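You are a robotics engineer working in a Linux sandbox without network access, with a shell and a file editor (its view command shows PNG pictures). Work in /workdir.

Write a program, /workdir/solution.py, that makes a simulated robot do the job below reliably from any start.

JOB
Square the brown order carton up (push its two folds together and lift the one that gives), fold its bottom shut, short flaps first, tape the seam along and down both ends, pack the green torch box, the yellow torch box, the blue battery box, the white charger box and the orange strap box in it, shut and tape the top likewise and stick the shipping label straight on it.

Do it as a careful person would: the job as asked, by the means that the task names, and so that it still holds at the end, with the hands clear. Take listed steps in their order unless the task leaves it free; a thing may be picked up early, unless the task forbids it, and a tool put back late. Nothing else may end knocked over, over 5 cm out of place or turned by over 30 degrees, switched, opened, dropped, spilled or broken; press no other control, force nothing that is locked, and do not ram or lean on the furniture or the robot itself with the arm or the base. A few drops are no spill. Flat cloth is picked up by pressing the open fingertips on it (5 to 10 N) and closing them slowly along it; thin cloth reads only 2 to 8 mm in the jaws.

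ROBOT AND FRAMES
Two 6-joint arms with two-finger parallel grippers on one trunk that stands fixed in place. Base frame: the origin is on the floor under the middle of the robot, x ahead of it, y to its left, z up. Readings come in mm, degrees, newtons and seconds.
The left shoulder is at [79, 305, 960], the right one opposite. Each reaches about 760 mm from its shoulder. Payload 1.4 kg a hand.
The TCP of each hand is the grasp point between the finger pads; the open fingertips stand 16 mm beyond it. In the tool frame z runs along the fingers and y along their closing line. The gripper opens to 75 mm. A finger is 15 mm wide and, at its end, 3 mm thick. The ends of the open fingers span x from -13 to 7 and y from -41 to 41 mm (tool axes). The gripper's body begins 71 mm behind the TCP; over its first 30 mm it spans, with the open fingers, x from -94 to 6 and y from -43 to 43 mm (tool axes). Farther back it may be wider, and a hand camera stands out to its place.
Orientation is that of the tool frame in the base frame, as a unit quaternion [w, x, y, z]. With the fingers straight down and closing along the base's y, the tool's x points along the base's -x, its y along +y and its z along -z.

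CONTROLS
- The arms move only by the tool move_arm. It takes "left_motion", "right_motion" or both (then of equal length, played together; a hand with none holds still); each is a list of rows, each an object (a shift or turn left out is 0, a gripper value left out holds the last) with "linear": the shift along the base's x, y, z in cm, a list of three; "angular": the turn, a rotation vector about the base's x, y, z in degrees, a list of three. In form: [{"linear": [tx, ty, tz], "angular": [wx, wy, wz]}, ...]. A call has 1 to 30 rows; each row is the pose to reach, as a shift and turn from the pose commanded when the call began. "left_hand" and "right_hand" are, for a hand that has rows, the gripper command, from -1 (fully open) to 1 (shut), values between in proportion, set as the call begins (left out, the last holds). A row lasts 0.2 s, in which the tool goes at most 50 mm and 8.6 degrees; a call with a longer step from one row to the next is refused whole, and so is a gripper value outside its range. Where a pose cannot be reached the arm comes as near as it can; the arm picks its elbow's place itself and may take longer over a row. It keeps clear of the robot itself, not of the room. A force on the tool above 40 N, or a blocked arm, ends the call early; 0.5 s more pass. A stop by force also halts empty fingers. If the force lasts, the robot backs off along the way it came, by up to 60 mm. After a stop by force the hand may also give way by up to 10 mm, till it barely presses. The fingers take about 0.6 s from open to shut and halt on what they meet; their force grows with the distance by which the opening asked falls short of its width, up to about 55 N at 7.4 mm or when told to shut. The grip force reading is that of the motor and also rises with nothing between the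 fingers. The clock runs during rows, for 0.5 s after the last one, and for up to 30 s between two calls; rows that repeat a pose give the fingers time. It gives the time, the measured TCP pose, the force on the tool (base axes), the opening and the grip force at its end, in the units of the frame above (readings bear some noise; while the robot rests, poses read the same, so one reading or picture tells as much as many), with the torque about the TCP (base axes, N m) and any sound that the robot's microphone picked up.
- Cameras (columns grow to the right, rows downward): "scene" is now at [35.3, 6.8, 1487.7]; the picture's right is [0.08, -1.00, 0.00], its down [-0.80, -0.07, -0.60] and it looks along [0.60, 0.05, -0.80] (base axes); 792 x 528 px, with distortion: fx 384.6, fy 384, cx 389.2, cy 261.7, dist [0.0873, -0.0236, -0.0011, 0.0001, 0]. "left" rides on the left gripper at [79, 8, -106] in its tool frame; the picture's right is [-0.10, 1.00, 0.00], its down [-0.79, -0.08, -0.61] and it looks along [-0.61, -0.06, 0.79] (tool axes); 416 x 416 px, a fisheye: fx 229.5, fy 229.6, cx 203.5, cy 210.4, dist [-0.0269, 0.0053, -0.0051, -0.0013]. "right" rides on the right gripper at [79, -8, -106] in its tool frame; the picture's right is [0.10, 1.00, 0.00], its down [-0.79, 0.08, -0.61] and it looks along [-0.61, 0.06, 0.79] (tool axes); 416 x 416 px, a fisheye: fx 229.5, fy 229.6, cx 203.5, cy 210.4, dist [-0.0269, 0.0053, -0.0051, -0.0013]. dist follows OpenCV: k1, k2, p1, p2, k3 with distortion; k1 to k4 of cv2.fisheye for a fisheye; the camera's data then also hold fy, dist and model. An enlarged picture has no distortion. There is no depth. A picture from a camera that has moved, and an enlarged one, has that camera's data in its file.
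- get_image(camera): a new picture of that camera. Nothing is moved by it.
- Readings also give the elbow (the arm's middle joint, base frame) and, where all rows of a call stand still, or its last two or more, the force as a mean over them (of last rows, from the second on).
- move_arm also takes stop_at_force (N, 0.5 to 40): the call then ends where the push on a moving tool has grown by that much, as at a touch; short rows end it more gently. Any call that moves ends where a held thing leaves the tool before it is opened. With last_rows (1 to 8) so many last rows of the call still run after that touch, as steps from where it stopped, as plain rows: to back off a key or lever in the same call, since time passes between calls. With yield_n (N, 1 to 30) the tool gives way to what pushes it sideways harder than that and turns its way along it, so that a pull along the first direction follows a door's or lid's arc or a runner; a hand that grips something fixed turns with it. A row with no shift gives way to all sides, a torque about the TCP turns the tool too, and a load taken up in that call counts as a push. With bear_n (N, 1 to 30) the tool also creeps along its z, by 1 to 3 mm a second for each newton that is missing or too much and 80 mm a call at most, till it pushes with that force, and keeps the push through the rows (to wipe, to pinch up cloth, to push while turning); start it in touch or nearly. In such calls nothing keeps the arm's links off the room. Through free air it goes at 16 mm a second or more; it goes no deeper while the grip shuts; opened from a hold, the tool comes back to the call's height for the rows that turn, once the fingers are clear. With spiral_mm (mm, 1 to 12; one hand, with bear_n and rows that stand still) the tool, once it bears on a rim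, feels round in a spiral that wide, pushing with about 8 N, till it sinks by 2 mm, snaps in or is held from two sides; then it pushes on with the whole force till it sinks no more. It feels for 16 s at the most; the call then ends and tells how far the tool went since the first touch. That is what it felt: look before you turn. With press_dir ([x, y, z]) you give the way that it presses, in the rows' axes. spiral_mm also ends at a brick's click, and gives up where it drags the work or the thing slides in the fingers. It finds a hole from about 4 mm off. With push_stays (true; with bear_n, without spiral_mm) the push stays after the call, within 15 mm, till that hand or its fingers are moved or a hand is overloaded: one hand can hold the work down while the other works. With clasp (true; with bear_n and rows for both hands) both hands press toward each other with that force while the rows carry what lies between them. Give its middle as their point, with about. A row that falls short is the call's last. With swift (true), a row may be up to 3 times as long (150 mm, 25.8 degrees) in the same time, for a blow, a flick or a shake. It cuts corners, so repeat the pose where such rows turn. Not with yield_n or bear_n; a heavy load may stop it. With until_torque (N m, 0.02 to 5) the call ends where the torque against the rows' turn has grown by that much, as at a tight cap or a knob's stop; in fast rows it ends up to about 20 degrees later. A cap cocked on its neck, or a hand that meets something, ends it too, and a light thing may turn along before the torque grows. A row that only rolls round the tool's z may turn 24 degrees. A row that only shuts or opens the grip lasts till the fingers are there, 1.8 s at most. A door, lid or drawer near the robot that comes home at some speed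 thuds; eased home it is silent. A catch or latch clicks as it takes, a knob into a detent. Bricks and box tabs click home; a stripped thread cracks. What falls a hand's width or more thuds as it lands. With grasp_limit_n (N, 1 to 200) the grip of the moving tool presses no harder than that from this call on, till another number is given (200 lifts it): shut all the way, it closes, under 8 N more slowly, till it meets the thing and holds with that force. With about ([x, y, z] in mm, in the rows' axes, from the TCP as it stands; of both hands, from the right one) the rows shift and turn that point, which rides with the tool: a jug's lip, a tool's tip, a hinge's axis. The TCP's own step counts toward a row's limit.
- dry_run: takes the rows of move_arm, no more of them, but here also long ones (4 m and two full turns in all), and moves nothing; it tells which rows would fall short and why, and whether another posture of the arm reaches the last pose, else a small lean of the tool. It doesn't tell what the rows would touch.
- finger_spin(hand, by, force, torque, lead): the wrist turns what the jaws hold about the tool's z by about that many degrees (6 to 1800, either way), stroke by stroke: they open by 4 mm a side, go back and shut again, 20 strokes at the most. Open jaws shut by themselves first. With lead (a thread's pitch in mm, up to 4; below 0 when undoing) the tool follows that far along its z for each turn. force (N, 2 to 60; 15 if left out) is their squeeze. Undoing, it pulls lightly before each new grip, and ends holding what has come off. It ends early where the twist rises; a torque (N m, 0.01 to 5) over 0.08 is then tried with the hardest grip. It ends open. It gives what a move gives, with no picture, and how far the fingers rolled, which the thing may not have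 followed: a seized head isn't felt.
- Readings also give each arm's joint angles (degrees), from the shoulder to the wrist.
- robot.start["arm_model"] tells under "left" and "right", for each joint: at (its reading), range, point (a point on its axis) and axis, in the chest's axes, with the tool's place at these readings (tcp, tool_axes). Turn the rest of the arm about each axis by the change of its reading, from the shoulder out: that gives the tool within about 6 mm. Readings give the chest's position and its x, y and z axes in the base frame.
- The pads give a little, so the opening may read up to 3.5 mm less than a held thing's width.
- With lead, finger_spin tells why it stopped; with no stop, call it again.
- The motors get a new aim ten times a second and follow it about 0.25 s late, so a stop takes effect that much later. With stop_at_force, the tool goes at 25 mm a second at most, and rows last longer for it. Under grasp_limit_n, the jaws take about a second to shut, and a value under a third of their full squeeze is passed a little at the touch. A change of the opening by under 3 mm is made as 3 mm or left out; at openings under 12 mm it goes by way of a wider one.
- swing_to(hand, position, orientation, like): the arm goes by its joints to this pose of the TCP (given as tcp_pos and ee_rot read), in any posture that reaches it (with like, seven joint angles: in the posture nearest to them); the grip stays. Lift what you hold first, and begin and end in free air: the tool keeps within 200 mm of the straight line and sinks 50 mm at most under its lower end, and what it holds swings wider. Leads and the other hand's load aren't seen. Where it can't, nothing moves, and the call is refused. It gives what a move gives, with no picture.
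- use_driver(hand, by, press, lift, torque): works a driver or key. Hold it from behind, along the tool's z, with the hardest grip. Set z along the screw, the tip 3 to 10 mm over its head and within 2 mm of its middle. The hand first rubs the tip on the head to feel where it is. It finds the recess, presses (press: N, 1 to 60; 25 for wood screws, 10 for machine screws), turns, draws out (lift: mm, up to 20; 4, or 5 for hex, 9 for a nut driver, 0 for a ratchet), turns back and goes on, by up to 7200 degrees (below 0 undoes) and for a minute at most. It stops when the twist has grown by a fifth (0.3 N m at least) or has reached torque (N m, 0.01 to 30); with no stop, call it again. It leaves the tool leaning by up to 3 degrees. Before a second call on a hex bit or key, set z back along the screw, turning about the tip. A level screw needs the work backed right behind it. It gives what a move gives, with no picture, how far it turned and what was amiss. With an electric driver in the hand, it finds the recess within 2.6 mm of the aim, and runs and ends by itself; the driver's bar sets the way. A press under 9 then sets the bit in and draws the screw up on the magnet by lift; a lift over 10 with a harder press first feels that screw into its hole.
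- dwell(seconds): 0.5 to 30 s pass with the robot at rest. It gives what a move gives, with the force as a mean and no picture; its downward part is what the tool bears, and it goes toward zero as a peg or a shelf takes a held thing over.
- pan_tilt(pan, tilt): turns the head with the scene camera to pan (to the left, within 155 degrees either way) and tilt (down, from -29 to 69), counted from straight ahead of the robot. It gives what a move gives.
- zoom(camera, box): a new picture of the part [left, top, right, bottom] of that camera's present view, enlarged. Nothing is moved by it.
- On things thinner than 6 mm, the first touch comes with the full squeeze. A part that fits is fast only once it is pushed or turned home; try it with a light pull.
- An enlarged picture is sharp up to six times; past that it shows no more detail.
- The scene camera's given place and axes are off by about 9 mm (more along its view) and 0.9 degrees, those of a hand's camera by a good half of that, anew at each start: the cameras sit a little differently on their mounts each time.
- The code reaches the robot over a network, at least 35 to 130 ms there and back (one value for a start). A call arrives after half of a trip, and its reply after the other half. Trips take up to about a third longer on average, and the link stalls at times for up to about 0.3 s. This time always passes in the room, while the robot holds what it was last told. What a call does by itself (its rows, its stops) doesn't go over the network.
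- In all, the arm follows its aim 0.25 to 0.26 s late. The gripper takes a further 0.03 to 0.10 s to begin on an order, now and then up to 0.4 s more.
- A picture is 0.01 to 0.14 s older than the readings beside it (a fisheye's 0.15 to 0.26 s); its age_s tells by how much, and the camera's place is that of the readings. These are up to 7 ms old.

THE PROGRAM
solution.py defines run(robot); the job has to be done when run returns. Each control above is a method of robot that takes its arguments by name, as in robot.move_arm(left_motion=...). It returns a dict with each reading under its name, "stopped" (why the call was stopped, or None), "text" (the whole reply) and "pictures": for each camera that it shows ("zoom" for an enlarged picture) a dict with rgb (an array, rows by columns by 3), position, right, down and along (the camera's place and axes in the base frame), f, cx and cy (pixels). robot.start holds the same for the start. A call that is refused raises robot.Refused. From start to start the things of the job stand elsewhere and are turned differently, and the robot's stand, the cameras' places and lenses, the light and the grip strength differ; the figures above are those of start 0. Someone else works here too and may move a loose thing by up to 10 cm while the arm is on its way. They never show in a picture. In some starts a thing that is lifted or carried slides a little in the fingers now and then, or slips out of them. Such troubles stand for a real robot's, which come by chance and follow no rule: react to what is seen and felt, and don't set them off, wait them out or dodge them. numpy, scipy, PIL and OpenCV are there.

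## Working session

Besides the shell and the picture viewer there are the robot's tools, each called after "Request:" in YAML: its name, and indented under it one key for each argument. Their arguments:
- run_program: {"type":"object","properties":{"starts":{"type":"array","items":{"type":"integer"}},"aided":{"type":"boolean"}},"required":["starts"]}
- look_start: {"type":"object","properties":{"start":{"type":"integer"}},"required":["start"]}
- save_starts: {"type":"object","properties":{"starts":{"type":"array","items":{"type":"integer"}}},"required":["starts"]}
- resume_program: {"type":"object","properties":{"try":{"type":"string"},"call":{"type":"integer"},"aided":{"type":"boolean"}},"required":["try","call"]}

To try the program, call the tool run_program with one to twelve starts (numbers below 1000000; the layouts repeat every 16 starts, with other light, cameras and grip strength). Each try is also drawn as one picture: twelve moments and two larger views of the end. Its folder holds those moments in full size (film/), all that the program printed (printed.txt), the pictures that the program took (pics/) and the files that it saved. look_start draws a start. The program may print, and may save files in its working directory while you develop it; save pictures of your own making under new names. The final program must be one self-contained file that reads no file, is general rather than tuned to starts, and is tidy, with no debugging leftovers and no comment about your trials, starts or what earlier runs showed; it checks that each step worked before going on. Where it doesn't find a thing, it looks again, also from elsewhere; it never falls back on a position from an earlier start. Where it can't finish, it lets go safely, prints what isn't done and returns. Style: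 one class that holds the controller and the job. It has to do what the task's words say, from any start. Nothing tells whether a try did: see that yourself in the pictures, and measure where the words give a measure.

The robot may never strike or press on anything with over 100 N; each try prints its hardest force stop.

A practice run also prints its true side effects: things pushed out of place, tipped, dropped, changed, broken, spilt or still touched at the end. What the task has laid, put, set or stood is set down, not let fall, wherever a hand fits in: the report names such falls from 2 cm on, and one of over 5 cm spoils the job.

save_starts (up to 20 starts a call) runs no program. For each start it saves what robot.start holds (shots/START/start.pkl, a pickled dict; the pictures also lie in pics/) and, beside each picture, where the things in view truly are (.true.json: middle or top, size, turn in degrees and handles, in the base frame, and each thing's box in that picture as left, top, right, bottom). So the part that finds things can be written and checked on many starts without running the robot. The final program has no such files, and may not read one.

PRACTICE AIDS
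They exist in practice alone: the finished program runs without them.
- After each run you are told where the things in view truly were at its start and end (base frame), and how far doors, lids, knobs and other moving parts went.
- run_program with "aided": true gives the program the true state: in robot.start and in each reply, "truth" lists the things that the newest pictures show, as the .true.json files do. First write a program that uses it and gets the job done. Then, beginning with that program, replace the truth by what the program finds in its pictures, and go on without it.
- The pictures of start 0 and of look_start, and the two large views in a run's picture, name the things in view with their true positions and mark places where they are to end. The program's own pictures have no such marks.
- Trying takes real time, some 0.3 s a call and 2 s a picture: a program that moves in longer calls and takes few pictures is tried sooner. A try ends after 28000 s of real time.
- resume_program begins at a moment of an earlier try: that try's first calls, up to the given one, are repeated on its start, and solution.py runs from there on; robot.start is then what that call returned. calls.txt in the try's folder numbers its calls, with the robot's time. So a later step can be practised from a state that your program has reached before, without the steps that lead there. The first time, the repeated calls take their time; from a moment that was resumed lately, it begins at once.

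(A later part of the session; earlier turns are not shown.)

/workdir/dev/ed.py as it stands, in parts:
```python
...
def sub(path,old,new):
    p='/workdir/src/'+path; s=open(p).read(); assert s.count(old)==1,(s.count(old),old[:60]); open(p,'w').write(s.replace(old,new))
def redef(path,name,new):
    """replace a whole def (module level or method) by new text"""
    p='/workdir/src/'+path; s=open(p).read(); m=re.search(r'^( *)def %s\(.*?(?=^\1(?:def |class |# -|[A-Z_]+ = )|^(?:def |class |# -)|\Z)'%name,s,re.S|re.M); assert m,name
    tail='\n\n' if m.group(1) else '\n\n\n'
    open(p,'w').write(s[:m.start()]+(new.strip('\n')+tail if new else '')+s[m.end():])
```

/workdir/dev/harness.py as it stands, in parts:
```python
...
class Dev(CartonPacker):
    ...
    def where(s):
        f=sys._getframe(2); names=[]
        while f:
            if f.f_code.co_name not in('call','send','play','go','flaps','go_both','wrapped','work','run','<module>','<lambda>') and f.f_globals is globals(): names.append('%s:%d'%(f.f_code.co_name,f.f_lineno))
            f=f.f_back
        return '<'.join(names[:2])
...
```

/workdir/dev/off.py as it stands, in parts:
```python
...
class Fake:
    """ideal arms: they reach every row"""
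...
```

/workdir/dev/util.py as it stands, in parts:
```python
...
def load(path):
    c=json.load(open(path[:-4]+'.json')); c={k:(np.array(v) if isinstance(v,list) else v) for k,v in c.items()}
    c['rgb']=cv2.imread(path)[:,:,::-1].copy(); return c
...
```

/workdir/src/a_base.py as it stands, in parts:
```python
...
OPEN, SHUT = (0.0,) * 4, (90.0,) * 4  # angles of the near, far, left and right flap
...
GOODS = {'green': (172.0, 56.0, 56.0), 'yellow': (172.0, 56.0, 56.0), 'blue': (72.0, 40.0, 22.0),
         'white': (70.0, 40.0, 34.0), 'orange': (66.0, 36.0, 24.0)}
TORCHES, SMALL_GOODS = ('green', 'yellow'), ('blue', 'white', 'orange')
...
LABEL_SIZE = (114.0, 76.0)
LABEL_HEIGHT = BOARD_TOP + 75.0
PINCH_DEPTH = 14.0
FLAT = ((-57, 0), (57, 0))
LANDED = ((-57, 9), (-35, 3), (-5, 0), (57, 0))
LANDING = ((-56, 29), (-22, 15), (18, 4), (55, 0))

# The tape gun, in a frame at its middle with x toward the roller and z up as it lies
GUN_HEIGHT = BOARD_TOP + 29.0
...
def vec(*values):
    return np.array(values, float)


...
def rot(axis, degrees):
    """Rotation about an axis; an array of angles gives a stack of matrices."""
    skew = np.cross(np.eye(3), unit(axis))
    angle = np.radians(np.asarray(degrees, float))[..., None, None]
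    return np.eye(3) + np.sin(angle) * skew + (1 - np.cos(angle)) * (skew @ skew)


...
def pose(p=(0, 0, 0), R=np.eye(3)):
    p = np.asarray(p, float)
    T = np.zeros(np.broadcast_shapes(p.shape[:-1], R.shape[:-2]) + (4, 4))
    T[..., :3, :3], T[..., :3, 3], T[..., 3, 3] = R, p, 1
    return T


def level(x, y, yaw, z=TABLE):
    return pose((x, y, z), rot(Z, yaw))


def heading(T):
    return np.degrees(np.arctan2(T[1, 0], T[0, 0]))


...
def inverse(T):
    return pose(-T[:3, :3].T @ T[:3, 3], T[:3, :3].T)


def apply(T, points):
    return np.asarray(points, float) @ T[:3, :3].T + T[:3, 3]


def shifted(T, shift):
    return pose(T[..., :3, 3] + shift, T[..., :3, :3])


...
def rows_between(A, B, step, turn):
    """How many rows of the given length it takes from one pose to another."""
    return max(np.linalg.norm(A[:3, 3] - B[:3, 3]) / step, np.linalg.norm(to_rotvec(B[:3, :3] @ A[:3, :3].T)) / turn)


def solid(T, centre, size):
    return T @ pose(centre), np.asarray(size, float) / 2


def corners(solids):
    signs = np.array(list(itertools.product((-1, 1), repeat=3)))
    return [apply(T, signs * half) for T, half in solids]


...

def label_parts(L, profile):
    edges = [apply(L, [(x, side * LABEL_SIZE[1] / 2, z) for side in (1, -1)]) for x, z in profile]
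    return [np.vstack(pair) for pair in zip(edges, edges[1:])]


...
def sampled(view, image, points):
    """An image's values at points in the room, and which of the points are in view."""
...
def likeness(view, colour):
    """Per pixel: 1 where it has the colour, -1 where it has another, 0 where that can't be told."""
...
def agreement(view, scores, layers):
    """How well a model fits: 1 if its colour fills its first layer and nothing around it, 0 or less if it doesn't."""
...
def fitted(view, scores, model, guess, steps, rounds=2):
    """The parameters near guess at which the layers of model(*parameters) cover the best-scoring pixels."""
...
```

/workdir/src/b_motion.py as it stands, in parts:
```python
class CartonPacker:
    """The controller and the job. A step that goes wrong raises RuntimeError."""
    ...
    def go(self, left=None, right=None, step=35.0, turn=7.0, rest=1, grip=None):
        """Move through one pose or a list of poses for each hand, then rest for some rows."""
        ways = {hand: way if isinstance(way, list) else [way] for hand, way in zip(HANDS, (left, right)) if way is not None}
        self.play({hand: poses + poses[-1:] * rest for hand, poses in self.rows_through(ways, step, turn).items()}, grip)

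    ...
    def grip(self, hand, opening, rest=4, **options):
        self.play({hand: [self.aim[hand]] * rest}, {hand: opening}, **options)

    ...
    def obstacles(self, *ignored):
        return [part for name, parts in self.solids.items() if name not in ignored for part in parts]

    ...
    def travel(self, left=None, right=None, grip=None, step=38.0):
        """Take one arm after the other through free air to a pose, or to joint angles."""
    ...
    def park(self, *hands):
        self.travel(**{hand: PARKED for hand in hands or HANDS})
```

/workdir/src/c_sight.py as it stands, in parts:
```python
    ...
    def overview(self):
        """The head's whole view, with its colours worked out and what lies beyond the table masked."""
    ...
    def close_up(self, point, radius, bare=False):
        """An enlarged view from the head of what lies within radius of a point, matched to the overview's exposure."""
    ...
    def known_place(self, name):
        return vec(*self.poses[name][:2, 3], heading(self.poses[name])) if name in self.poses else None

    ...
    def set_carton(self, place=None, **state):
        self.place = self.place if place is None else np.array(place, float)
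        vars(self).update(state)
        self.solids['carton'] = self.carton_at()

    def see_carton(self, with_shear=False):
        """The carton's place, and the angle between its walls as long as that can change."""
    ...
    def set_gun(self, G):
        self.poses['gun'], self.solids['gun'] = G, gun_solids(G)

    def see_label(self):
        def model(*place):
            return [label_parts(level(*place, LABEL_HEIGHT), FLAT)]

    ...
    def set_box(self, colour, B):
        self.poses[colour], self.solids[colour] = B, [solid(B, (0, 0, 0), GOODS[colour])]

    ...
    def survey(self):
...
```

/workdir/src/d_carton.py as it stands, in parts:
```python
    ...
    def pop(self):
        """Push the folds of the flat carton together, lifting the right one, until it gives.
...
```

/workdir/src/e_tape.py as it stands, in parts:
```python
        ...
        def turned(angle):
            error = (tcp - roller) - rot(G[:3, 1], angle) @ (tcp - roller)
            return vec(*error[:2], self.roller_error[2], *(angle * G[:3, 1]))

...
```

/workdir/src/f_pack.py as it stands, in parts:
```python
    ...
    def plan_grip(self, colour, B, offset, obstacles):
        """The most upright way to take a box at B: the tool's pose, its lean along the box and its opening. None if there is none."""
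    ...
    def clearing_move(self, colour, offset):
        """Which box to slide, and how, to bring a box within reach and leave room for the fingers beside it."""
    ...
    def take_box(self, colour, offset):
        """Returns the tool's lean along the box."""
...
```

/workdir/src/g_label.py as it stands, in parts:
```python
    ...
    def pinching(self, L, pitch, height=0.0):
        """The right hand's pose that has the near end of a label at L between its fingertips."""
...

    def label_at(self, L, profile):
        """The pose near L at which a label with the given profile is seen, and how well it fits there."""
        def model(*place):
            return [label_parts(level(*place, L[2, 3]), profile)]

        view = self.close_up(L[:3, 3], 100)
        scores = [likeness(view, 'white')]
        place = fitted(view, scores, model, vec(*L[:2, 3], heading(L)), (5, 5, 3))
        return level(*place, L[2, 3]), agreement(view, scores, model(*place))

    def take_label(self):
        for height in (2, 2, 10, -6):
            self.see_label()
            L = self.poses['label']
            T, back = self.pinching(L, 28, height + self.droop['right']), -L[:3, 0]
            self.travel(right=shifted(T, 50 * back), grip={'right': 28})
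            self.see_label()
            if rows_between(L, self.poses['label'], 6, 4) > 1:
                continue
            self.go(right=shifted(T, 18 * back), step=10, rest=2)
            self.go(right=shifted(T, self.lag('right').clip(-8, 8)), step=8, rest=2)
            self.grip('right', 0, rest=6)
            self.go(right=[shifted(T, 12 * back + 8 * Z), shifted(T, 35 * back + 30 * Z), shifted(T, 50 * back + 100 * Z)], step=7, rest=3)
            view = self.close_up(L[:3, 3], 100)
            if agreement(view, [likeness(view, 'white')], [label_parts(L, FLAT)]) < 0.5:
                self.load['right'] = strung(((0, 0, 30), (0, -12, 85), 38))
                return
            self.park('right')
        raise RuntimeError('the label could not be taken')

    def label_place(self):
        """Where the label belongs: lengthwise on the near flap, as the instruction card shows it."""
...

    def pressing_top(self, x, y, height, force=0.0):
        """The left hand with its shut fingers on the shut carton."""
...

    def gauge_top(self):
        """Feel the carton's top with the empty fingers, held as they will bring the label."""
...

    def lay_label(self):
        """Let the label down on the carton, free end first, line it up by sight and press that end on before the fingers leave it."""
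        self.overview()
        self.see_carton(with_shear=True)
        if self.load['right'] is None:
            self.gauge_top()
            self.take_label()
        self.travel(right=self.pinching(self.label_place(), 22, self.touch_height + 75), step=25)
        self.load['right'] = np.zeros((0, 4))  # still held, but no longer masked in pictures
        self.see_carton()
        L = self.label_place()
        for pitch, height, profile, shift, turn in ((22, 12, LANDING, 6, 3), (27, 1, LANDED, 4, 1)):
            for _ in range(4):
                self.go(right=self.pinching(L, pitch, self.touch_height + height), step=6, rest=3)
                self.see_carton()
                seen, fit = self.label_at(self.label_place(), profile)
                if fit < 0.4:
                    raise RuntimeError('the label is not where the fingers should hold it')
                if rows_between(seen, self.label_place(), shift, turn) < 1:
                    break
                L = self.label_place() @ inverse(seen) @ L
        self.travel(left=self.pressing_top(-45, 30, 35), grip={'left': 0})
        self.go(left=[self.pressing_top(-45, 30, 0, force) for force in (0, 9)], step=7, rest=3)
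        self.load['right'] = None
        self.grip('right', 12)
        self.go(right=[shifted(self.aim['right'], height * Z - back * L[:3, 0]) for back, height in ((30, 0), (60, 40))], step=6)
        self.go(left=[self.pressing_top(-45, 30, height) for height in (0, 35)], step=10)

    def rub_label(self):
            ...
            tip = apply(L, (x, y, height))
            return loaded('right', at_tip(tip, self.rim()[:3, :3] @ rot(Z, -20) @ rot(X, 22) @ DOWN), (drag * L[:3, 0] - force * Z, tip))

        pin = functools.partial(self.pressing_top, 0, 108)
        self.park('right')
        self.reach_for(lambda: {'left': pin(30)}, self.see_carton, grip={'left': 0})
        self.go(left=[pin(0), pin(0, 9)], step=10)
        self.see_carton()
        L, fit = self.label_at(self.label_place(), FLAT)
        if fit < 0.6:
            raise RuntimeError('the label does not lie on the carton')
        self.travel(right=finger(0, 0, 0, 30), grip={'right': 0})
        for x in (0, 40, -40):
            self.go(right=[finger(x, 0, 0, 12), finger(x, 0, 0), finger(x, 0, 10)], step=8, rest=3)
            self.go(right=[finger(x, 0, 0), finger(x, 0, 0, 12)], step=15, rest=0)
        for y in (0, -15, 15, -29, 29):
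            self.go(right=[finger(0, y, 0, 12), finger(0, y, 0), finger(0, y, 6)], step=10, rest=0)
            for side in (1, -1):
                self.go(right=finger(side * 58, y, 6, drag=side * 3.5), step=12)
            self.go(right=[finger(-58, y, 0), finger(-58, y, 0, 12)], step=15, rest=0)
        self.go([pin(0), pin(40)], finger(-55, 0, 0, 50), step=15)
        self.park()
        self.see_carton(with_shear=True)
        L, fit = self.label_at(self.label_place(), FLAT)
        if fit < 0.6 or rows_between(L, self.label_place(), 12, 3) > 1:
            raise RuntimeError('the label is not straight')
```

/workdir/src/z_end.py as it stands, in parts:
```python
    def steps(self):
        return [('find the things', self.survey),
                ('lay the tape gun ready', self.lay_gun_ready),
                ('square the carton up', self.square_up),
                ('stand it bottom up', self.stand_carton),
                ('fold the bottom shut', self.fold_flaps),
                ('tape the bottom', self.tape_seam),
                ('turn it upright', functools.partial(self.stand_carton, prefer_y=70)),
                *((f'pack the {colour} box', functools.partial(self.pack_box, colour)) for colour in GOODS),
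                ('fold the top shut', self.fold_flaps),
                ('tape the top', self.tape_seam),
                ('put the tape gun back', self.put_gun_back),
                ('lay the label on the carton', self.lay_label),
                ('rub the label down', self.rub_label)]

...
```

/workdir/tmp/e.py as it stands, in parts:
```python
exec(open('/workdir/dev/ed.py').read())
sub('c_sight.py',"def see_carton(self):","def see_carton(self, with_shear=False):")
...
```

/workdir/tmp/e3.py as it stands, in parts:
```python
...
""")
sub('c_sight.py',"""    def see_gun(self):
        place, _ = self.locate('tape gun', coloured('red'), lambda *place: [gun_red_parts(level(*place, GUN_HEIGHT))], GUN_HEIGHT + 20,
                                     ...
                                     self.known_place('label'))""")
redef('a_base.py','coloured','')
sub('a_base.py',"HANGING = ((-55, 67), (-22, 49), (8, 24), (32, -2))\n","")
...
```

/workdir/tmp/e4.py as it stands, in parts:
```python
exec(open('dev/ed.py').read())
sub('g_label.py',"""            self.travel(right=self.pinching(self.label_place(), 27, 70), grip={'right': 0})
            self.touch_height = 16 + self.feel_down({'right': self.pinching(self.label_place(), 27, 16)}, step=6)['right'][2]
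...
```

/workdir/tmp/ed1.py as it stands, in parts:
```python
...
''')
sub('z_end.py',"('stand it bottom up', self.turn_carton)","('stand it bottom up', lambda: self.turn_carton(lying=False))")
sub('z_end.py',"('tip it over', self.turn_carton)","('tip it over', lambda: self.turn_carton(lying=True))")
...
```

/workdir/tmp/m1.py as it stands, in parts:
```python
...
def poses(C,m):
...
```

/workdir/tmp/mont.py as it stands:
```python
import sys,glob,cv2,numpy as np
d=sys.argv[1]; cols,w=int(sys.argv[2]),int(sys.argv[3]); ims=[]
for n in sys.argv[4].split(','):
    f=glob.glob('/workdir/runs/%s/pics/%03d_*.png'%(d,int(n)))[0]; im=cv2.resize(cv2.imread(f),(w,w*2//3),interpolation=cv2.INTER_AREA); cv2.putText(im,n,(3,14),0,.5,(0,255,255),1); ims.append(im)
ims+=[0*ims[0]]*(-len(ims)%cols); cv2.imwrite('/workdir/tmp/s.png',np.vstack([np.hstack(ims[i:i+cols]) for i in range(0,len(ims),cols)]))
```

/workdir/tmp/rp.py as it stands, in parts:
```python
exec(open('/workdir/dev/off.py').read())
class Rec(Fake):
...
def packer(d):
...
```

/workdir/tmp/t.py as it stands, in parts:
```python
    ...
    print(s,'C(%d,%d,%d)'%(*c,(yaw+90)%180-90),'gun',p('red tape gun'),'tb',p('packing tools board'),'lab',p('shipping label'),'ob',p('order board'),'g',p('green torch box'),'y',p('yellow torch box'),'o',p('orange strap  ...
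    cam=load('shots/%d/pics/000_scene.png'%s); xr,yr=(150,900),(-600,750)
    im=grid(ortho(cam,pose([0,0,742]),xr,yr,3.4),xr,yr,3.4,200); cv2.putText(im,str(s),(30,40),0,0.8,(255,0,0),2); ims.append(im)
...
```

```bash
cd /workdir; cat > tmp/e1.py <<'E'
exec(open('/workdir/dev/ed.py').read())
redef('g_label.py','label_at','''    def label_at(self, L):
        """The pose near L at which a flat label is seen, and how well it fits there."""
        def model(*place):
            return [label_parts(level(*place, L[2, 3]))]

        view = self.close_up(L[:3, 3], 100)
        scores = [likeness(view, 'white')]
        place = fitted(view, scores, model, vec(*L[:2, 3], heading(L)), (5, 5, 3))
        return level(*place, L[2, 3]), agreement(view, scores, model(*place))

    def free_edge(self, E):
        """The pose of the label's free edge near E. Unlike the bent rest of the label, it tells how the label is turned."""
        view = self.close_up(E[:3, 3], 100)
        xs, ys = np.meshgrid(np.arange(-45, 35, 0.5), np.arange(-70, 70, 0.5))
        white = sampled(view, likeness(view, 'white'), apply(E, np.stack([xs, ys, 0 * xs], -1)))[0] > 0
        _, parts = cv2.connectedComponents(white.astype(np.uint8))
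        ends, ys = np.where(white & (parts == np.bincount(parts[white], minlength=1).argmax()), xs, -45).max(1), ys[:, 0]
        edge = ys[ends > max(np.percentile(ends, 75) - 10, -45)]
        if not len(edge) or abs(np.ptp(edge) - LABEL_SIZE[1]) > 14:
            raise RuntimeError('the label is not where it should be')
        inner = np.abs(ys - edge.mean()) < 28
        slope, end = np.polyfit(ys[inner] - edge.mean(), ends[inner], 1)
        return E @ pose((end, edge.mean(), 0), rot(Z, -np.degrees(np.arctan(slope))))
''')
redef('g_label.py','lay_label','''    def line_up(self, L, pitch, height, edge, shift, turn):
        """Hold the label at a height and bring its free edge to a pose in the frame of the label's place. Returns the aim L as corrected."""
        before = np.inf
        for _ in range(4):
            # In the air each try comes from above, so that the joints' friction is the same as on the way down.
            heights = (height + 20, height) if edge[2, 3] else (height,)
            self.go(right=[self.pinching(L, pitch, self.touch_height + above) for above in heights], step=6, rest=3)
            self.see_carton()
            wanted = self.label_place() @ edge
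            seen = self.free_edge(wanted)
            misfit = rows_between(seen, wanted, shift, turn)
            if misfit < 1 or not edge[2, 3] and misfit > before - 0.15:
                break
            L, before = wanted @ inverse(seen) @ L, misfit
        return L

    def lay_label(self):
        """Line the label up by sight, let it down free end first, and press that end on before the fingers leave it."""
        self.overview()
        self.see_carton(with_shear=True)
        if self.load['right'] is None:
            self.gauge_top()
            self.take_label()
        self.travel(right=self.pinching(self.label_place(), 22, self.touch_height + 75), step=25)
        self.load['right'] = np.zeros((0, 4))  # still held, but no longer masked in pictures
        self.see_carton()
        L = self.line_up(self.label_place(), 22, 56, pose((42, 0, 12), rot(Z, -1.5)), 4, 0.7)
        L = self.line_up(L, 22, 16, pose((54, 0, 0), rot(Z, -0.3)), 9, 1.3)
        L = self.line_up(L, 27, 1, pose((56, 0, 0)), 10, 1.5)
        self.travel(left=self.pressing_top(-45, 42, 35), grip={'left': 0})
        for x, y in ((-45, 42), (-63, 22), (-27, 22), (-45, 8)):
            self.go(left=[self.pressing_top(x, y, 12), self.pressing_top(x, y, 0), self.pressing_top(x, y, 0, 9)], step=7, rest=3)
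            if y > 8:
                self.go(left=[self.pressing_top(x, y, height) for height in (0, 12)], step=10, rest=0)
        self.load['right'] = None
        self.grip('right', 12)
        self.go(right=[shifted(self.aim['right'], height * Z - back * L[:3, 0]) for back, height in ((30, 0), (60, 40))], step=6)
        self.go(left=[self.pressing_top(x, y, height) for height in (0, 35)], step=10)
''')
sub('g_label.py',"[label_parts(L, FLAT)]","[label_parts(L)]")
sub('g_label.py',"""        L, fit = self.label_at(self.label_place(), FLAT)
        if fit < 0.6:
""","""        L, fit = self.label_at(self.label_place())
        if fit < 0.6:
""")
sub('g_label.py',"""        self.park()
        self.see_carton(with_shear=True)
        L, fit = self.label_at(self.label_place(), FLAT)
        if fit < 0.6 or""","""        self.park()

    def check_label(self):
        self.see_carton(with_shear=True)
        L, fit = self.label_at(self.label_place())
        if fit < 0.6 or""")
sub('z_end.py',"('rub the label down', self.rub_label)]","('rub the label down', self.rub_label),\n                ('have the label straight', self.check_label)]")
sub('c_sight.py',"label_parts(level(*place, LABEL_HEIGHT), FLAT)","label_parts(level(*place, LABEL_HEIGHT))")
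sub('a_base.py',"""FLAT = ((-57, 0), (57, 0))
LANDED = ((-57, 9), (-35, 3), (-5, 0), (57, 0))
LANDING = ((-56, 29), (-22, 15), (18, 4), (55, 0))
""","")
sub('a_base.py',"""def label_parts(L, profile):
    edges = [apply(L, [(x, side * LABEL_SIZE[1] / 2, z) for side in (1, -1)]) for x, z in profile]
    return [np.vstack(pair) for pair in zip(edges, edges[1:])]
""","""def label_parts(L):
    return corners([solid(L, (0, 0, 0), (*LABEL_SIZE, 0))])
""")
E
cat dev/ed.py; python3 tmp/e1.py; grep -n "FLAT\|LANDED\|LANDING" src/*.py; sed -n 44,53p src/a_base.py; grep -n -A6 "^def corners" src/a_base.py
cat > tmp/s8.py <<'E'
exec(open('/workdir/tmp/rp.py').read())
r,c=packer('170_start2008')
r.q=[17,18,19,20,21,22,23,24,25]
print(sorted(r.files)[:45])
E
python3 tmp/mont.py 170_start2008 6 260 16,17,18,19,20,21,22,23,24,25,26,27,28,29,30,31,32,33,34,35,36,37,38,39
```

```text
import re,sys
def sub(path,old,new):
    p='/workdir/src/'+path; s=open(p).read(); assert s.count(old)==1,(s.count(old),old[:60]); open(p,'w').write(s.replace(old,new))
def redef(path,name,new):
    """replace a whole def (module level or method) by new text"""
    p='/workdir/src/'+path; s=open(p).read(); m=re.search(r'^( *)def %s\(.*?(?=^\1(?:def |class |# -|[A-Z_]+ = )|^(?:def |class |# -)|\Z)'%name,s,re.S|re.M); assert m,name
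    tail='\n\n' if m.group(1) else '\n\n\n'
    open(p,'w').write(s[:m.start()]+(new.strip('\n')+tail if new else '')+s[m.end():])
BOX_SQUEEZE = 14.0  # a full squeeze would crush a box

# The label, and its profiles from the pinched end on: distance from its middle and height
LABEL_SIZE = (114.0, 76.0)
LABEL_HEIGHT = BOARD_TOP + 75.0
PINCH_DEPTH = 14.0

# The tape gun, in a frame at its middle with x toward the roller and z up as it lies
GUN_HEIGHT = BOARD_TOP + 29.0
GUN_WEIGHT = 4.5
157:def corners(solids):
158-    signs = np.array(list(itertools.product((-1, 1), repeat=3)))
159-    return [apply(T, signs * half) for T, half in solids]
160-
161-
162-def strung(*capsules):
163-    """Beads along capsules, each given as (one end, other end, radius)."""
```

View /workdir/tmp/s.png

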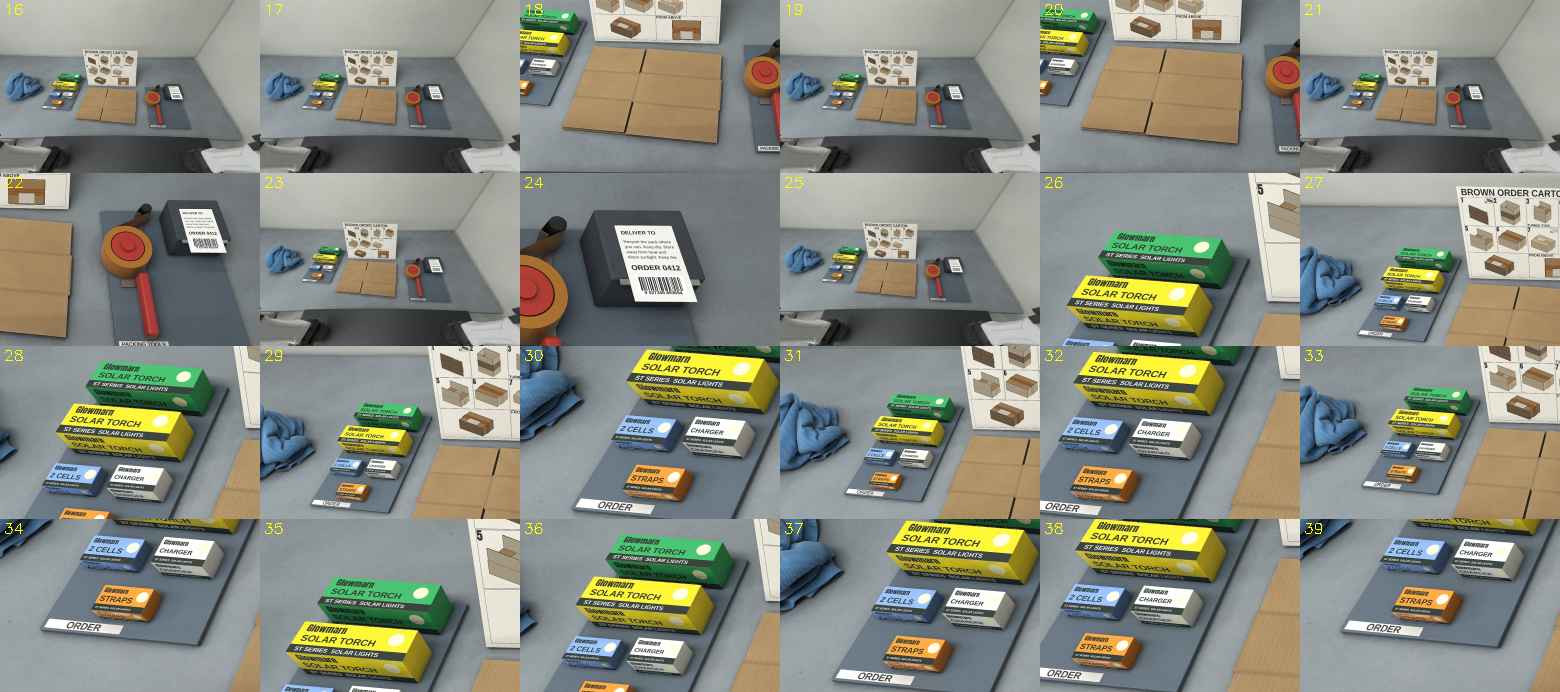

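```bash
cd /workdir; sed -i 's/^# The label, and its profiles from the pinched end on: distance from its middle and height/# The label/' src/a_base.py; cat > tmp/s8.py <<'E'
exec(open('/workdir/tmp/rp.py').read())
r=Rec('170_start2008'); c=CartonPacker(r); r.q=sorted(r.files); c.survey(); print('next',r.q[:3])
c.set_gun(level(320,-356,100,GUN_HEIGHT)); c.lying=False; c.upper,c.lower=OPEN,SHUT; c.shear=90; c.set_carton(vec(470,68,0))
pickle.dump({k:v for k,v in vars(c).items() if k!='robot'},open('/workdir/tmp/st2008.pkl','wb'))
r.q=[n for n in sorted(r.files) if n>=297]
def wrap_(n):
    f=getattr(c,n)
    def g(*a,**k):
        q=r.q[0]
        if n=='slide_box': print('   slide',a,flush=True)
        out=f(*a,**k)
        if n=='see_box': print('see',q,a[0],c.known_place(a[0]),flush=True)
        if n=='clearing_move': print('clearing',out)
        if r.q[0]>372: sys.exit()
        return out
    setattr(c,n,g)
for n in ('see_box','clearing_move','slide_box'): wrap_(n)
for k in GOODS: print(k,GOODS[k],c.known_place(k))
c.take_box('green',0)
E
timeout 200 python3 tmp/s8.py; for s in 2000 2001; do ls runs/170_start$s/pics | grep png | sort -n | tr '\n' ' ' | sed 's/_zoom.png/z/g; s/_scene.png/S/g' | cut -c480-1900; echo; done
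```

```text
next [43, 45, 60]
green (172.0, 56.0, 56.0) [646.18 502.52 -95.13]
yellow (172.0, 56.0, 56.0) [556.85 510.51 -95.05]
blue (72.0, 40.0, 22.0) [481.52 569.36 -95.07]
white (70.0, 40.0, 34.0) [472.04 465.95 -94.42]
orange (66.0, 36.0, 24.0) [406.44 522.8  -95.22]
see 297 green [646.18 502.52 -95.13]
clearing ('green', array([-30.25, -10.45,   0.  ]))
   slide ('green', array([-30.25, -10.45,   0.  ]))
   slide ('yellow', array([-23.52,  -8.13,   0.  ]))
see 298 yellow [556.72 510.56 -94.95]
see 304 yellow [521.67 503.55 -95.42]
see 305 green [646.06 502.48 -95.04]
see 312 green [578.39 514.46 -97.12]
see 313 yellow [520.66 502.65 -97.03]
see 314 green [578.4  514.47 -97.25]
clearing ('green', array([-27.72, -11.47,   0.  ]))
   slide ('green', array([-27.72, -11.47,   0.  ]))
   slide ('yellow', array([-24.26, -10.04,   0.  ]))
   slide ('white', array([-20.79,  -8.6 ,   0.  ]))
see 315 white [467.1  466.85 -95.19]
see 322 white [450.59 459.85 -94.26]
see 323 yellow [520.57 502.49 -97.09]
see 329 yellow [ 499.43  496.31 -102.2 ]
see 330 green [578.46 514.47 -97.23]
see 337 green [ 540.63  507.25 -101.56]
see 338 yellow [ 480.72  493.71 -101.38]
see 339 green [ 540.57  507.51 -101.52]
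clearing ('green', array([-27.54, -11.89,   0.  ]))
   slide ('green', array([-27.54, -11.89,   0.  ]))
   slide ('yellow', array([-24.1 , -10.41,   0.  ]))
   slide ('white', array([-20.66,  -8.92,   0.  ]))
see 340 white [424.3  458.73 -99.66]
see 346 white [ 409.7   453.12 -100.72]
see 347 yellow [ 480.9   493.92 -101.29]
see 354 yellow [ 464.25  489.17 -107.61]
   slide ('blue', array([-10.33,  -4.46,   0.  ]))
see 355 blue [ 438.42  569.85 -106.32]
see 361 blue [ 429.04  564.15 -106.77]
see 362 green [ 540.7   507.32 -101.52]
see 368 green [ 503.85  498.45 -105.4 ]
see 369 yellow [ 442.81  487.08 -105.24]
see 370 green [ 503.96  498.73 -105.52]
clearing ('green', array([-27.38, -12.26,   0.  ]))
   slide ('green', array([-27.38, -12.26,   0.  ]))
   slide ('yellow', array([-23.96, -10.72,   0.  ]))
   slide ('white', array([-20.54,  -9.19,   0.  ]))
see 371 white [ 383.94  454.49 -104.74]
5z 301z 302z 309z 310z 316z 317z 324z 325z 326z 328z 335z 361z 362z 364z 371z 381S 382z 383z 384z 385z 386z 387z 389z 396z 420z 421z 423z 432z 445z 446z 448z 458z 459z 469z 470z 481z 482z 492z 493z 504z 505z 515z 516z 527z 528z 538z 539z 550z 551z 565S 566z 568z 577z 578z 588z 589z 600z 601z 611z 612z 623z 624z 634z 635z 645z 646z 657z 658z 668z 669z 684S 685z 687z 696z 697z 707z 708z 719z 720z 730z 731z 741z 742z 753z 754z 764z 765z 775z 776z 787z 788z 801S 802z 804z 813z 814z 824z 825z 835z 836z 847z 848z 858z 859z 869z 870z 879z 893z 894z 896z 904z 917z 918z 921z 927z 930z 933z 936z 943z 947z 949z 951z 953z 955z 957z 958z 962z 964z 966z 969z 972z 973z 975z 990z 991z 996z 1001z 1002z 1004z 1023z 1024z 1025z 1027z 1038z 1039S 1040z 1042z 1052z 1054z 1059z 1061z 1063z 1064z 1066z 1067z 1069z 1070z 1072z 1073z 1075z 1076z 1078z 1079z 1081z 1082z 1090z 1092z 1093z 1125z 1126z 

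7z 304z 329z 330z 332z 339z 365z 366z 367z 373z 374z 375z 376z 378z 387z 396S 397z 398z 399z 400S 402S 404S 406S 408S 409z 410z 411z 412S 414S 416S 418S 420S 421z 422z 423z 424z 425z 426S 428S 430S 432S 434S 435z 436z 437z 438S 440S 442S 444S 446S 450S 451z 452z 453z 454S 456S 458S 460S 462S 463z 464z 465z 466S 468S 470S 472S 474S 475z 476z 477z 478z 479z 480S 482S 484S 486S 488S 489z 490z 491z 492S 494S 496S 497z 499S 501S 505S 506z 507z 508z 509S 511S 513S 514z 516S 518S 519z 520z 521z 522S 524S 526S 528S 530S 531z 532z 533z 534z 535z 536S 538S 540S 541z 543S 545S 546z 547z 548z 549S 551S 553S 554z 555z 557S 559S 
```

View /workdir/runs/170_start2001/film.png

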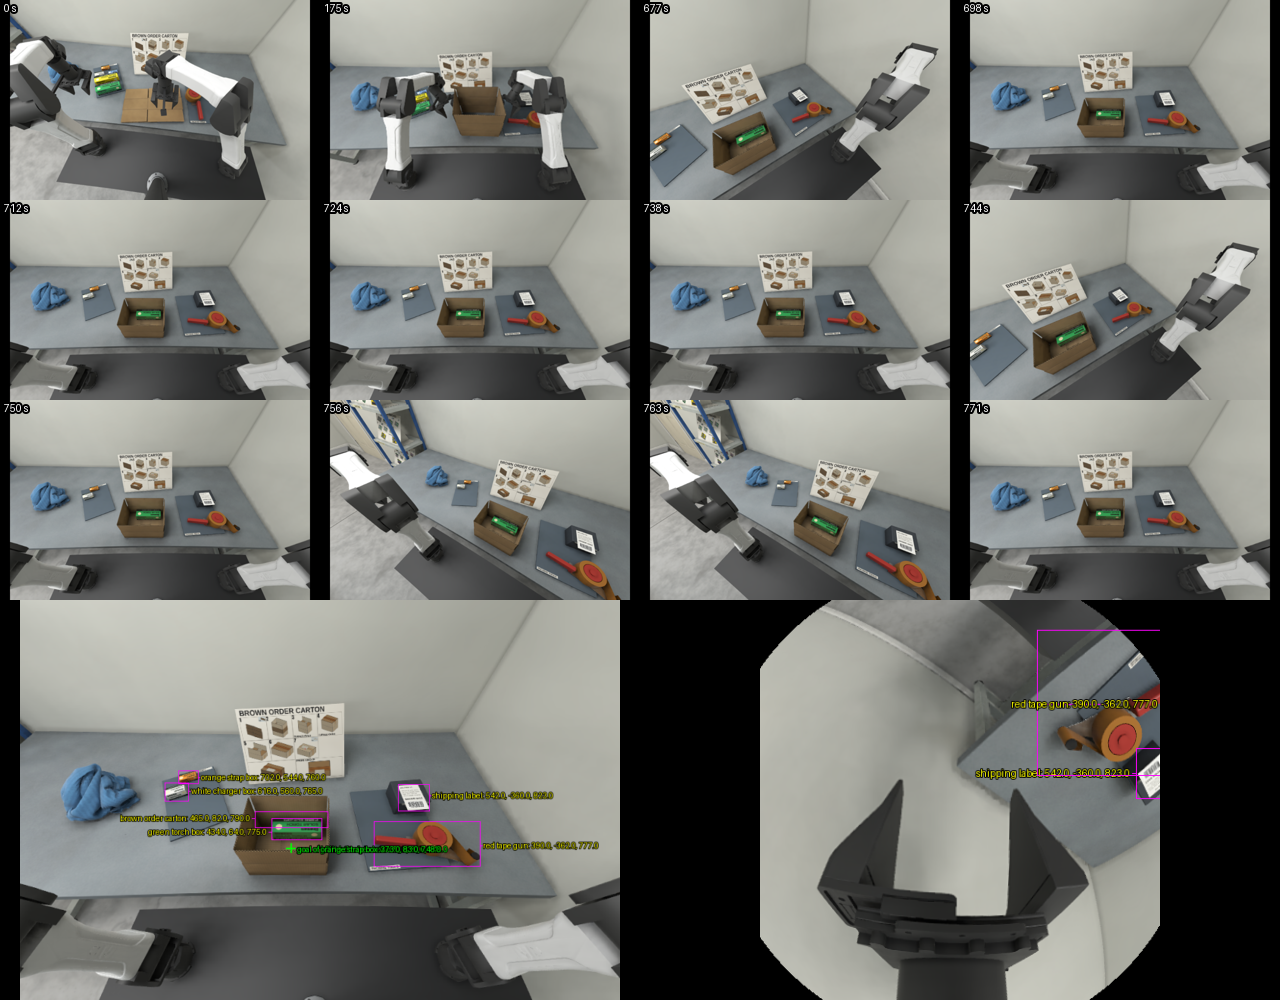

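```bash
cd /workdir; python3 tmp/mont.py 170_start2000 5 300 446,448,458,459,469,470,481,482,493,505,568,578,687,697,804,814,848,859,870,879; awk '$2>820 && $2<960' runs/170_start2000/calls.txt | awk '{printf "%s:%s:%s ", $1,$2,substr($4,1,4)} END{print ""}'; cat > tmp/s0.py <<'E'
exec(open('/workdir/tmp/rp.py').read())
r=Rec('170_start2000'); c=CartonPacker(r); r.q=sorted(r.files); c.survey(); print('next',r.q[:3])
for k in GOODS: print(k,GOODS[k],c.known_place(k))
c.set_gun(level(320,-356,100,GUN_HEIGHT)); c.lying=False; c.upper,c.lower=OPEN,SHUT; c.shear=90; c.set_carton(vec(400,68,0))
for k in ('green','yellow','blue'): c.solids.pop(k)
pickle.dump({k:v for k,v in vars(c).items() if k!='robot'},open('/workdir/tmp/st2000.pkl','wb'))
r.q=[n for n in sorted(r.files) if n>=448]
def wrap_(n):
    f=getattr(c,n)
    def g(*a,**k):
        q=r.q[0]
        if n=='slide_box': print('   slide',a,flush=True)
        out=f(*a,**k)
        if n=='see_box': print('see',q,a[0],c.known_place(a[0]),flush=True)
        if n in ('clearing_move','box_has_moved','lift_box'): print(n,out, a[1][:3,3] if n=='lift_box' else '', a[1][:3,2] if n=='lift_box' else '',a[1][:3,1] if n=='lift_box' else '')
        if r.q[0]>510: sys.exit()
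        return out
    setattr(c,n,g)
for n in ('see_box','clearing_move','slide_box','box_has_moved','lift_box'): wrap_(n)
c.take_box('white',18)
E
timeout 200 python3 tmp/s0.py
```

```text
409:822.0:move 410:822.1:zoom 411:822.4:zoom 412:826.1:move 413:827.3:move 414:828.9:move 415:831.0:move 416:833.6:move 417:839.6:move 418:841.4:move 419:842.4:move 420:845.9:move 421:846.0:zoom 422:846.3:zoom 423:849.8:move 424:851.0:move 425:852.6:move 426:854.8:move 427:857.4:move 428:863.3:move 429:865.1:move 430:866.1:move 431:869.4:move 432:869.5:zoom 433:869.8:zoom 434:873.3:move 435:874.5:move 436:876.1:move 437:878.2:move 438:880.8:move 439:886.8:move 440:888.6:move 441:889.6:move 442:892.9:move 443:893.0:zoom 444:893.3:zoom 445:897.0:move 446:898.2:move 447:899.8:move 448:902.0:move 449:904.6:move 450:910.6:move 451:912.4:move 452:913.4:move 453:916.9:move 454:917.0:zoom 455:917.3:zoom 456:920.8:move 457:922.0:move 458:923.6:move 459:925.8:move 460:928.4:move 461:934.6:move 462:936.4:move 463:937.4:move 464:940.7:move 465:940.8:zoom 466:941.1:zoom 467:944.6:move 468:945.8:move 469:947.4:move 470:949.6:move 471:952.1:move 472:958.1:move 473:959.9:move 
next [43, 45, 61]
green (172.0, 56.0, 56.0) [660.07 458.25 -78.99]
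yellow (172.0, 56.0, 56.0) [572.11 440.53 -78.75]
blue (72.0, 40.0, 22.0) [483.35 476.86 -78.61]
white (70.0, 40.0, 34.0) [503.31 374.66 -77.61]
orange (66.0, 36.0, 24.0) [424.43 411.1  -78.64]
see 448 white [448.72 361.69 -74.09]
box_has_moved False   
lift_box False [444.61 376.12 787.  ] [ 0.  0. -1.] [-0.96 -0.27  0.  ]
see 481 orange [414.49 344.14 -74.92]
see 482 white [448.38 361.77 -73.97]
lift_box False [452.89 378.68 787.  ] [ 0.  0. -1.] [-0.96 -0.28  0.  ]
see 492 orange [414.2  343.28 -74.53]
see 493 white [448.73 361.7  -74.17]
lift_box False [435.98 373.68 787.  ] [ 0.  0. -1.] [-0.96 -0.27  0.  ]
see 504 orange [414.63 343.07 -74.39]
see 505 white [448.72 361.71 -74.17]
```

View /workdir/tmp/s.png

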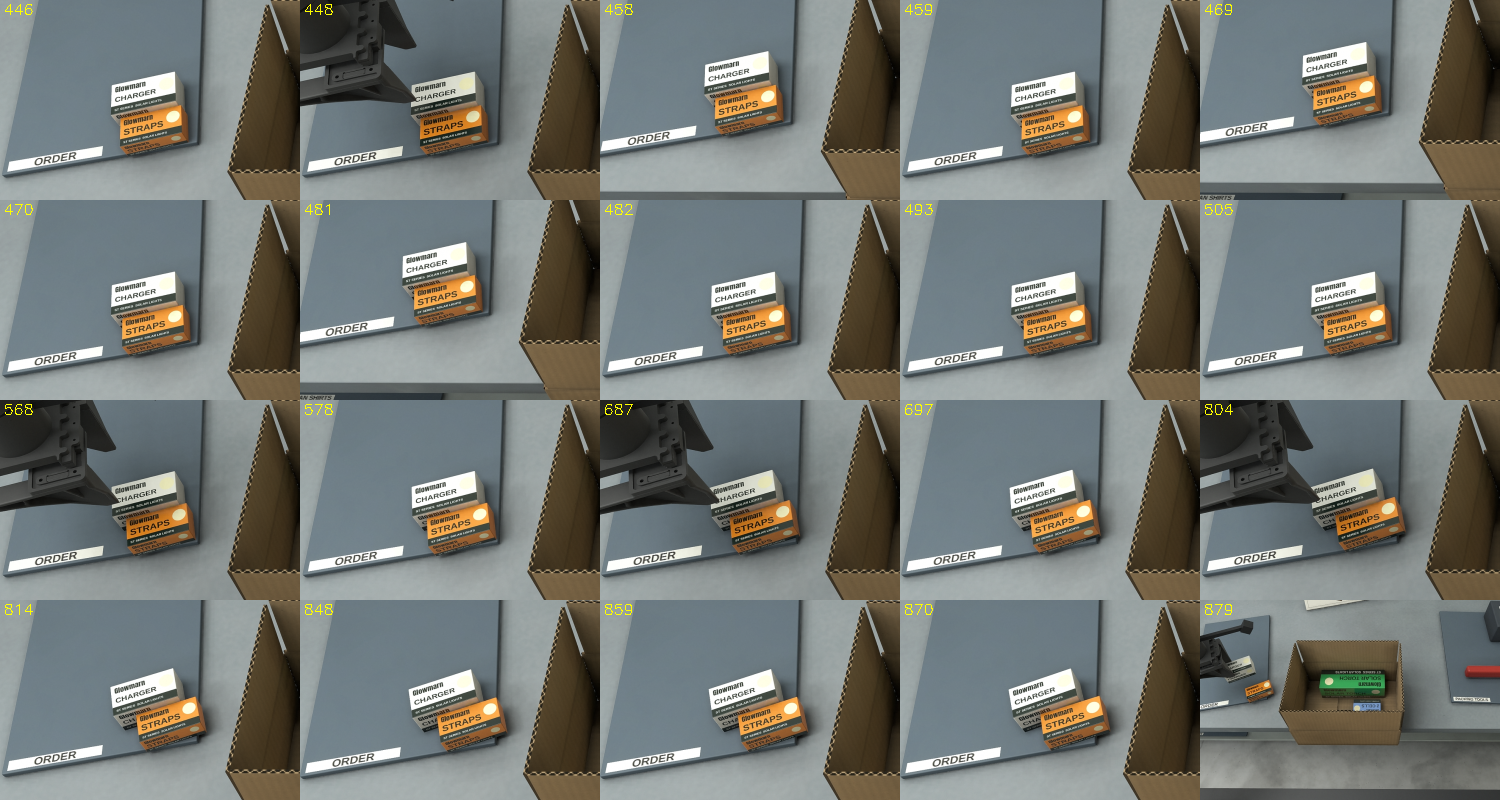

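```bash
cd /workdir; cat > tmp/sv.py <<'E'
exec(open('/workdir/tmp/rp.py').read())
for s in list(range(2000,2012))[int(sys.argv[1])::2]:
    r=Rec('170_start%d'%s); c=CartonPacker(r); r.q=sorted(r.files); c.survey()
    c.set_gun(level(320,-356,100,GUN_HEIGHT)); c.lying=False; c.upper,c.lower=OPEN,SHUT; c.shear=90; c.set_carton(vec(380,75,0))
    pickle.dump({k:v for k,v in vars(c).items() if k!='robot'},open('/workdir/tmp/st%d.pkl'%s,'wb'))
E
(python3 tmp/sv.py 0 &) ; python3 tmp/sv.py 1; sleep 3
cat > tmp/pl.py <<'E'
exec(open('/workdir/tmp/rp.py').read())
def st(s):
    c=CartonPacker(Fake()); vars(c).update(pickle.load(open('/workdir/tmp/st%d.pkl'%s,'rb'))); return c
if __name__=='__main__':
  for s in range(2000,2012):
    c=st(s); out=[]
    for k in GOODS:
        off=0 if k in TORCHES else 18*(1 if k=='white' else -1); o=k[0]+':'
        for i in range(5):
            p=c.plan_grip(k,c.poses[k],off,c.obstacles(k,'order board',*(SMALL_GOODS if k in TORCHES else ())))
            if p: o+='ok(%d,%.0f)'%(p[1],np.degrees(np.arcsin(p[0][2,1]))); break
            n,sh=c.clearing_move(k,off); o+='%s%s '%(n[0],sh[:2].round()); c.set_box(n,shifted(c.poses[n],sh))
        c.solids.pop(k); out.append(o)
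    print(s,' | '.join(out),flush=True)
E
python3 tmp/pl.py; grep -n -A12 "^def gap_to_solids" src/a_base.py; grep -n -A10 "^def box_grip" src/a_base.py; grep -n -A16 "^def hand_beads" src/a_base.py
```

```text
2000 g:g[-65. -17.] g[-29.  -8.] ok(0,-11) | y:ok(0,-6) | b:ok(0,0) | w:ok(0,0) | o:ok(0,0)
2001 g:ok(0,0) | y:ok(0,-6) | b:b[-67. -19.] ok(0,-8) | w:w[-68. -32.] ok(0,-6) | o:o[-131.  -50.] ok(0,8)
2002 g:ok(0,0) | y:ok(0,0) | b:ok(0,3) | w:ok(0,8) | o:o[-46. -19.] ok(0,8)
2003 g:ok(-14,11) | y:ok(0,-6) | b:ok(0,0) | w:ok(0,0) | o:ok(0,0)
2004 g:g[-139.  -29.] g[-29.  -6.] ok(0,-6) | y:y[-51.  -9.] ok(0,-11) | b:ok(0,-6) | w:ok(0,-8) | o:ok(0,0)
2005 g:ok(0,8) | y:ok(0,0) | b:ok(0,0) | w:ok(0,0) | o:ok(0,0)
2006 g:ok(0,0) | y:ok(0,0) | b:ok(0,0) | w:ok(0,0) | o:ok(0,0)
2007 g:ok(0,0) | y:y[-22.  -5.] ok(0,11) | b:b[-114.  -14.] ok(0,8) | w:w[-115.  -33.] ok(0,8) | o:o[-177.  -34.] ok(0,8)
2008 g:g[-30. -10.] g[-28. -10.] g[-28. -10.] ok(-7,0) | y:ok(-7,0) | b:ok(0,0) | w:ok(0,0) | o:ok(0,0)
2009 g:ok(7,0) | y:ok(0,0) | b:ok(0,0) | w:ok(0,0) | o:ok(0,0)
2010 g:ok(0,0) | y:ok(7,-3) | b:ok(0,-11) | w:w[-68. -33.] ok(14,-6) | o:o[-62. -20.] ok(7,-11)
2011 g:g[-36. -22.] ok(14,8) | y:y[-16.  -7.] ok(14,6) | b:ok(0,3) | w:w[-87. -22.] ok(14,0) | o:ok(14,0)
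176:def gap_to_solids(beads, solids, floor=TABLE):
177-    """Least distance from each set of beads to the table and the solids."""
178-    gaps = beads[..., 2] - floor
179-    for T, half in solids:
180-        beyond = np.abs((beads[..., :3] - T[:3, 3]) @ T[:3, :3]) - half
181-        outside = np.maximum(beyond, 0)
182-        gaps = np.minimum(gaps, np.sqrt(np.einsum('...i,...i', outside, outside)) + np.minimum(beyond.max(-1), 0))
183-    return (gaps - beads[..., 3]).min(-1)
184-
185-
186-def gap_to_beads(beads, others):
187-    a, b = beads[..., :3], others[:, :3]
188-    squares = (a * a).sum(-1)[..., None] + (b * b).sum(-1) - 2 * a @ b.T
368:def box_grip(size, offset=0.0, lean=0.0, tilt=0.0):
369-    """The tool's pose in the frame of a box that it holds by its sides, offset from the box's middle."""
370-    length, _, height = size
371-    top = pose((-offset, 0, height / 2), rot(X, tilt))
372-    depth = 28 + 0.45 * abs(tilt) if length > 100 else 11
373-    return top @ at_tip(-depth * Z, rot(Y, lean) @ frame(-Z, X))
374-
375-
376-def box_beads(size):
377-    length, width, height = size
378-    radius = 0.6 * height
280:def hand_beads(hand, opening):
281-    camera = (85, 8 * SIDE[hand], -118)
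282-    parts = [((-44, 0, -170), (-44, 0, -95), 31), ((-20, -20, -80), (-20, 20, -80), 27), ((-68, -20, -80), (-68, 20, -80), 27),
283-             ((-90, 0, -112), (-90, 0, -112), 22), (camera, camera, 24), ((15, 0, -118), (55, 0, -118), 14)]
284-    for side in (1, -1):
285-        for back, z, out, radius in ((-72, -55, 10, 15), (-38, -33, 6, 12), (-20, -12, 3, 8), (0, 9, 1, 6)):
286-            y = side * (opening / 2 + out)
287-            parts.append(((back, y, z), (7 - radius, y, z), radius))
288-    return strung(*parts)
289-
290-
291-def at_tip(tip, R, x=-3.0, y=0.0):
292-    """Tool pose that has the given point of its fingertips at tip."""
293-    return pose(tip - R @ vec(x, y, 16), R)
294-
295-
296-# ---------------------------------------------------------------- the things
```

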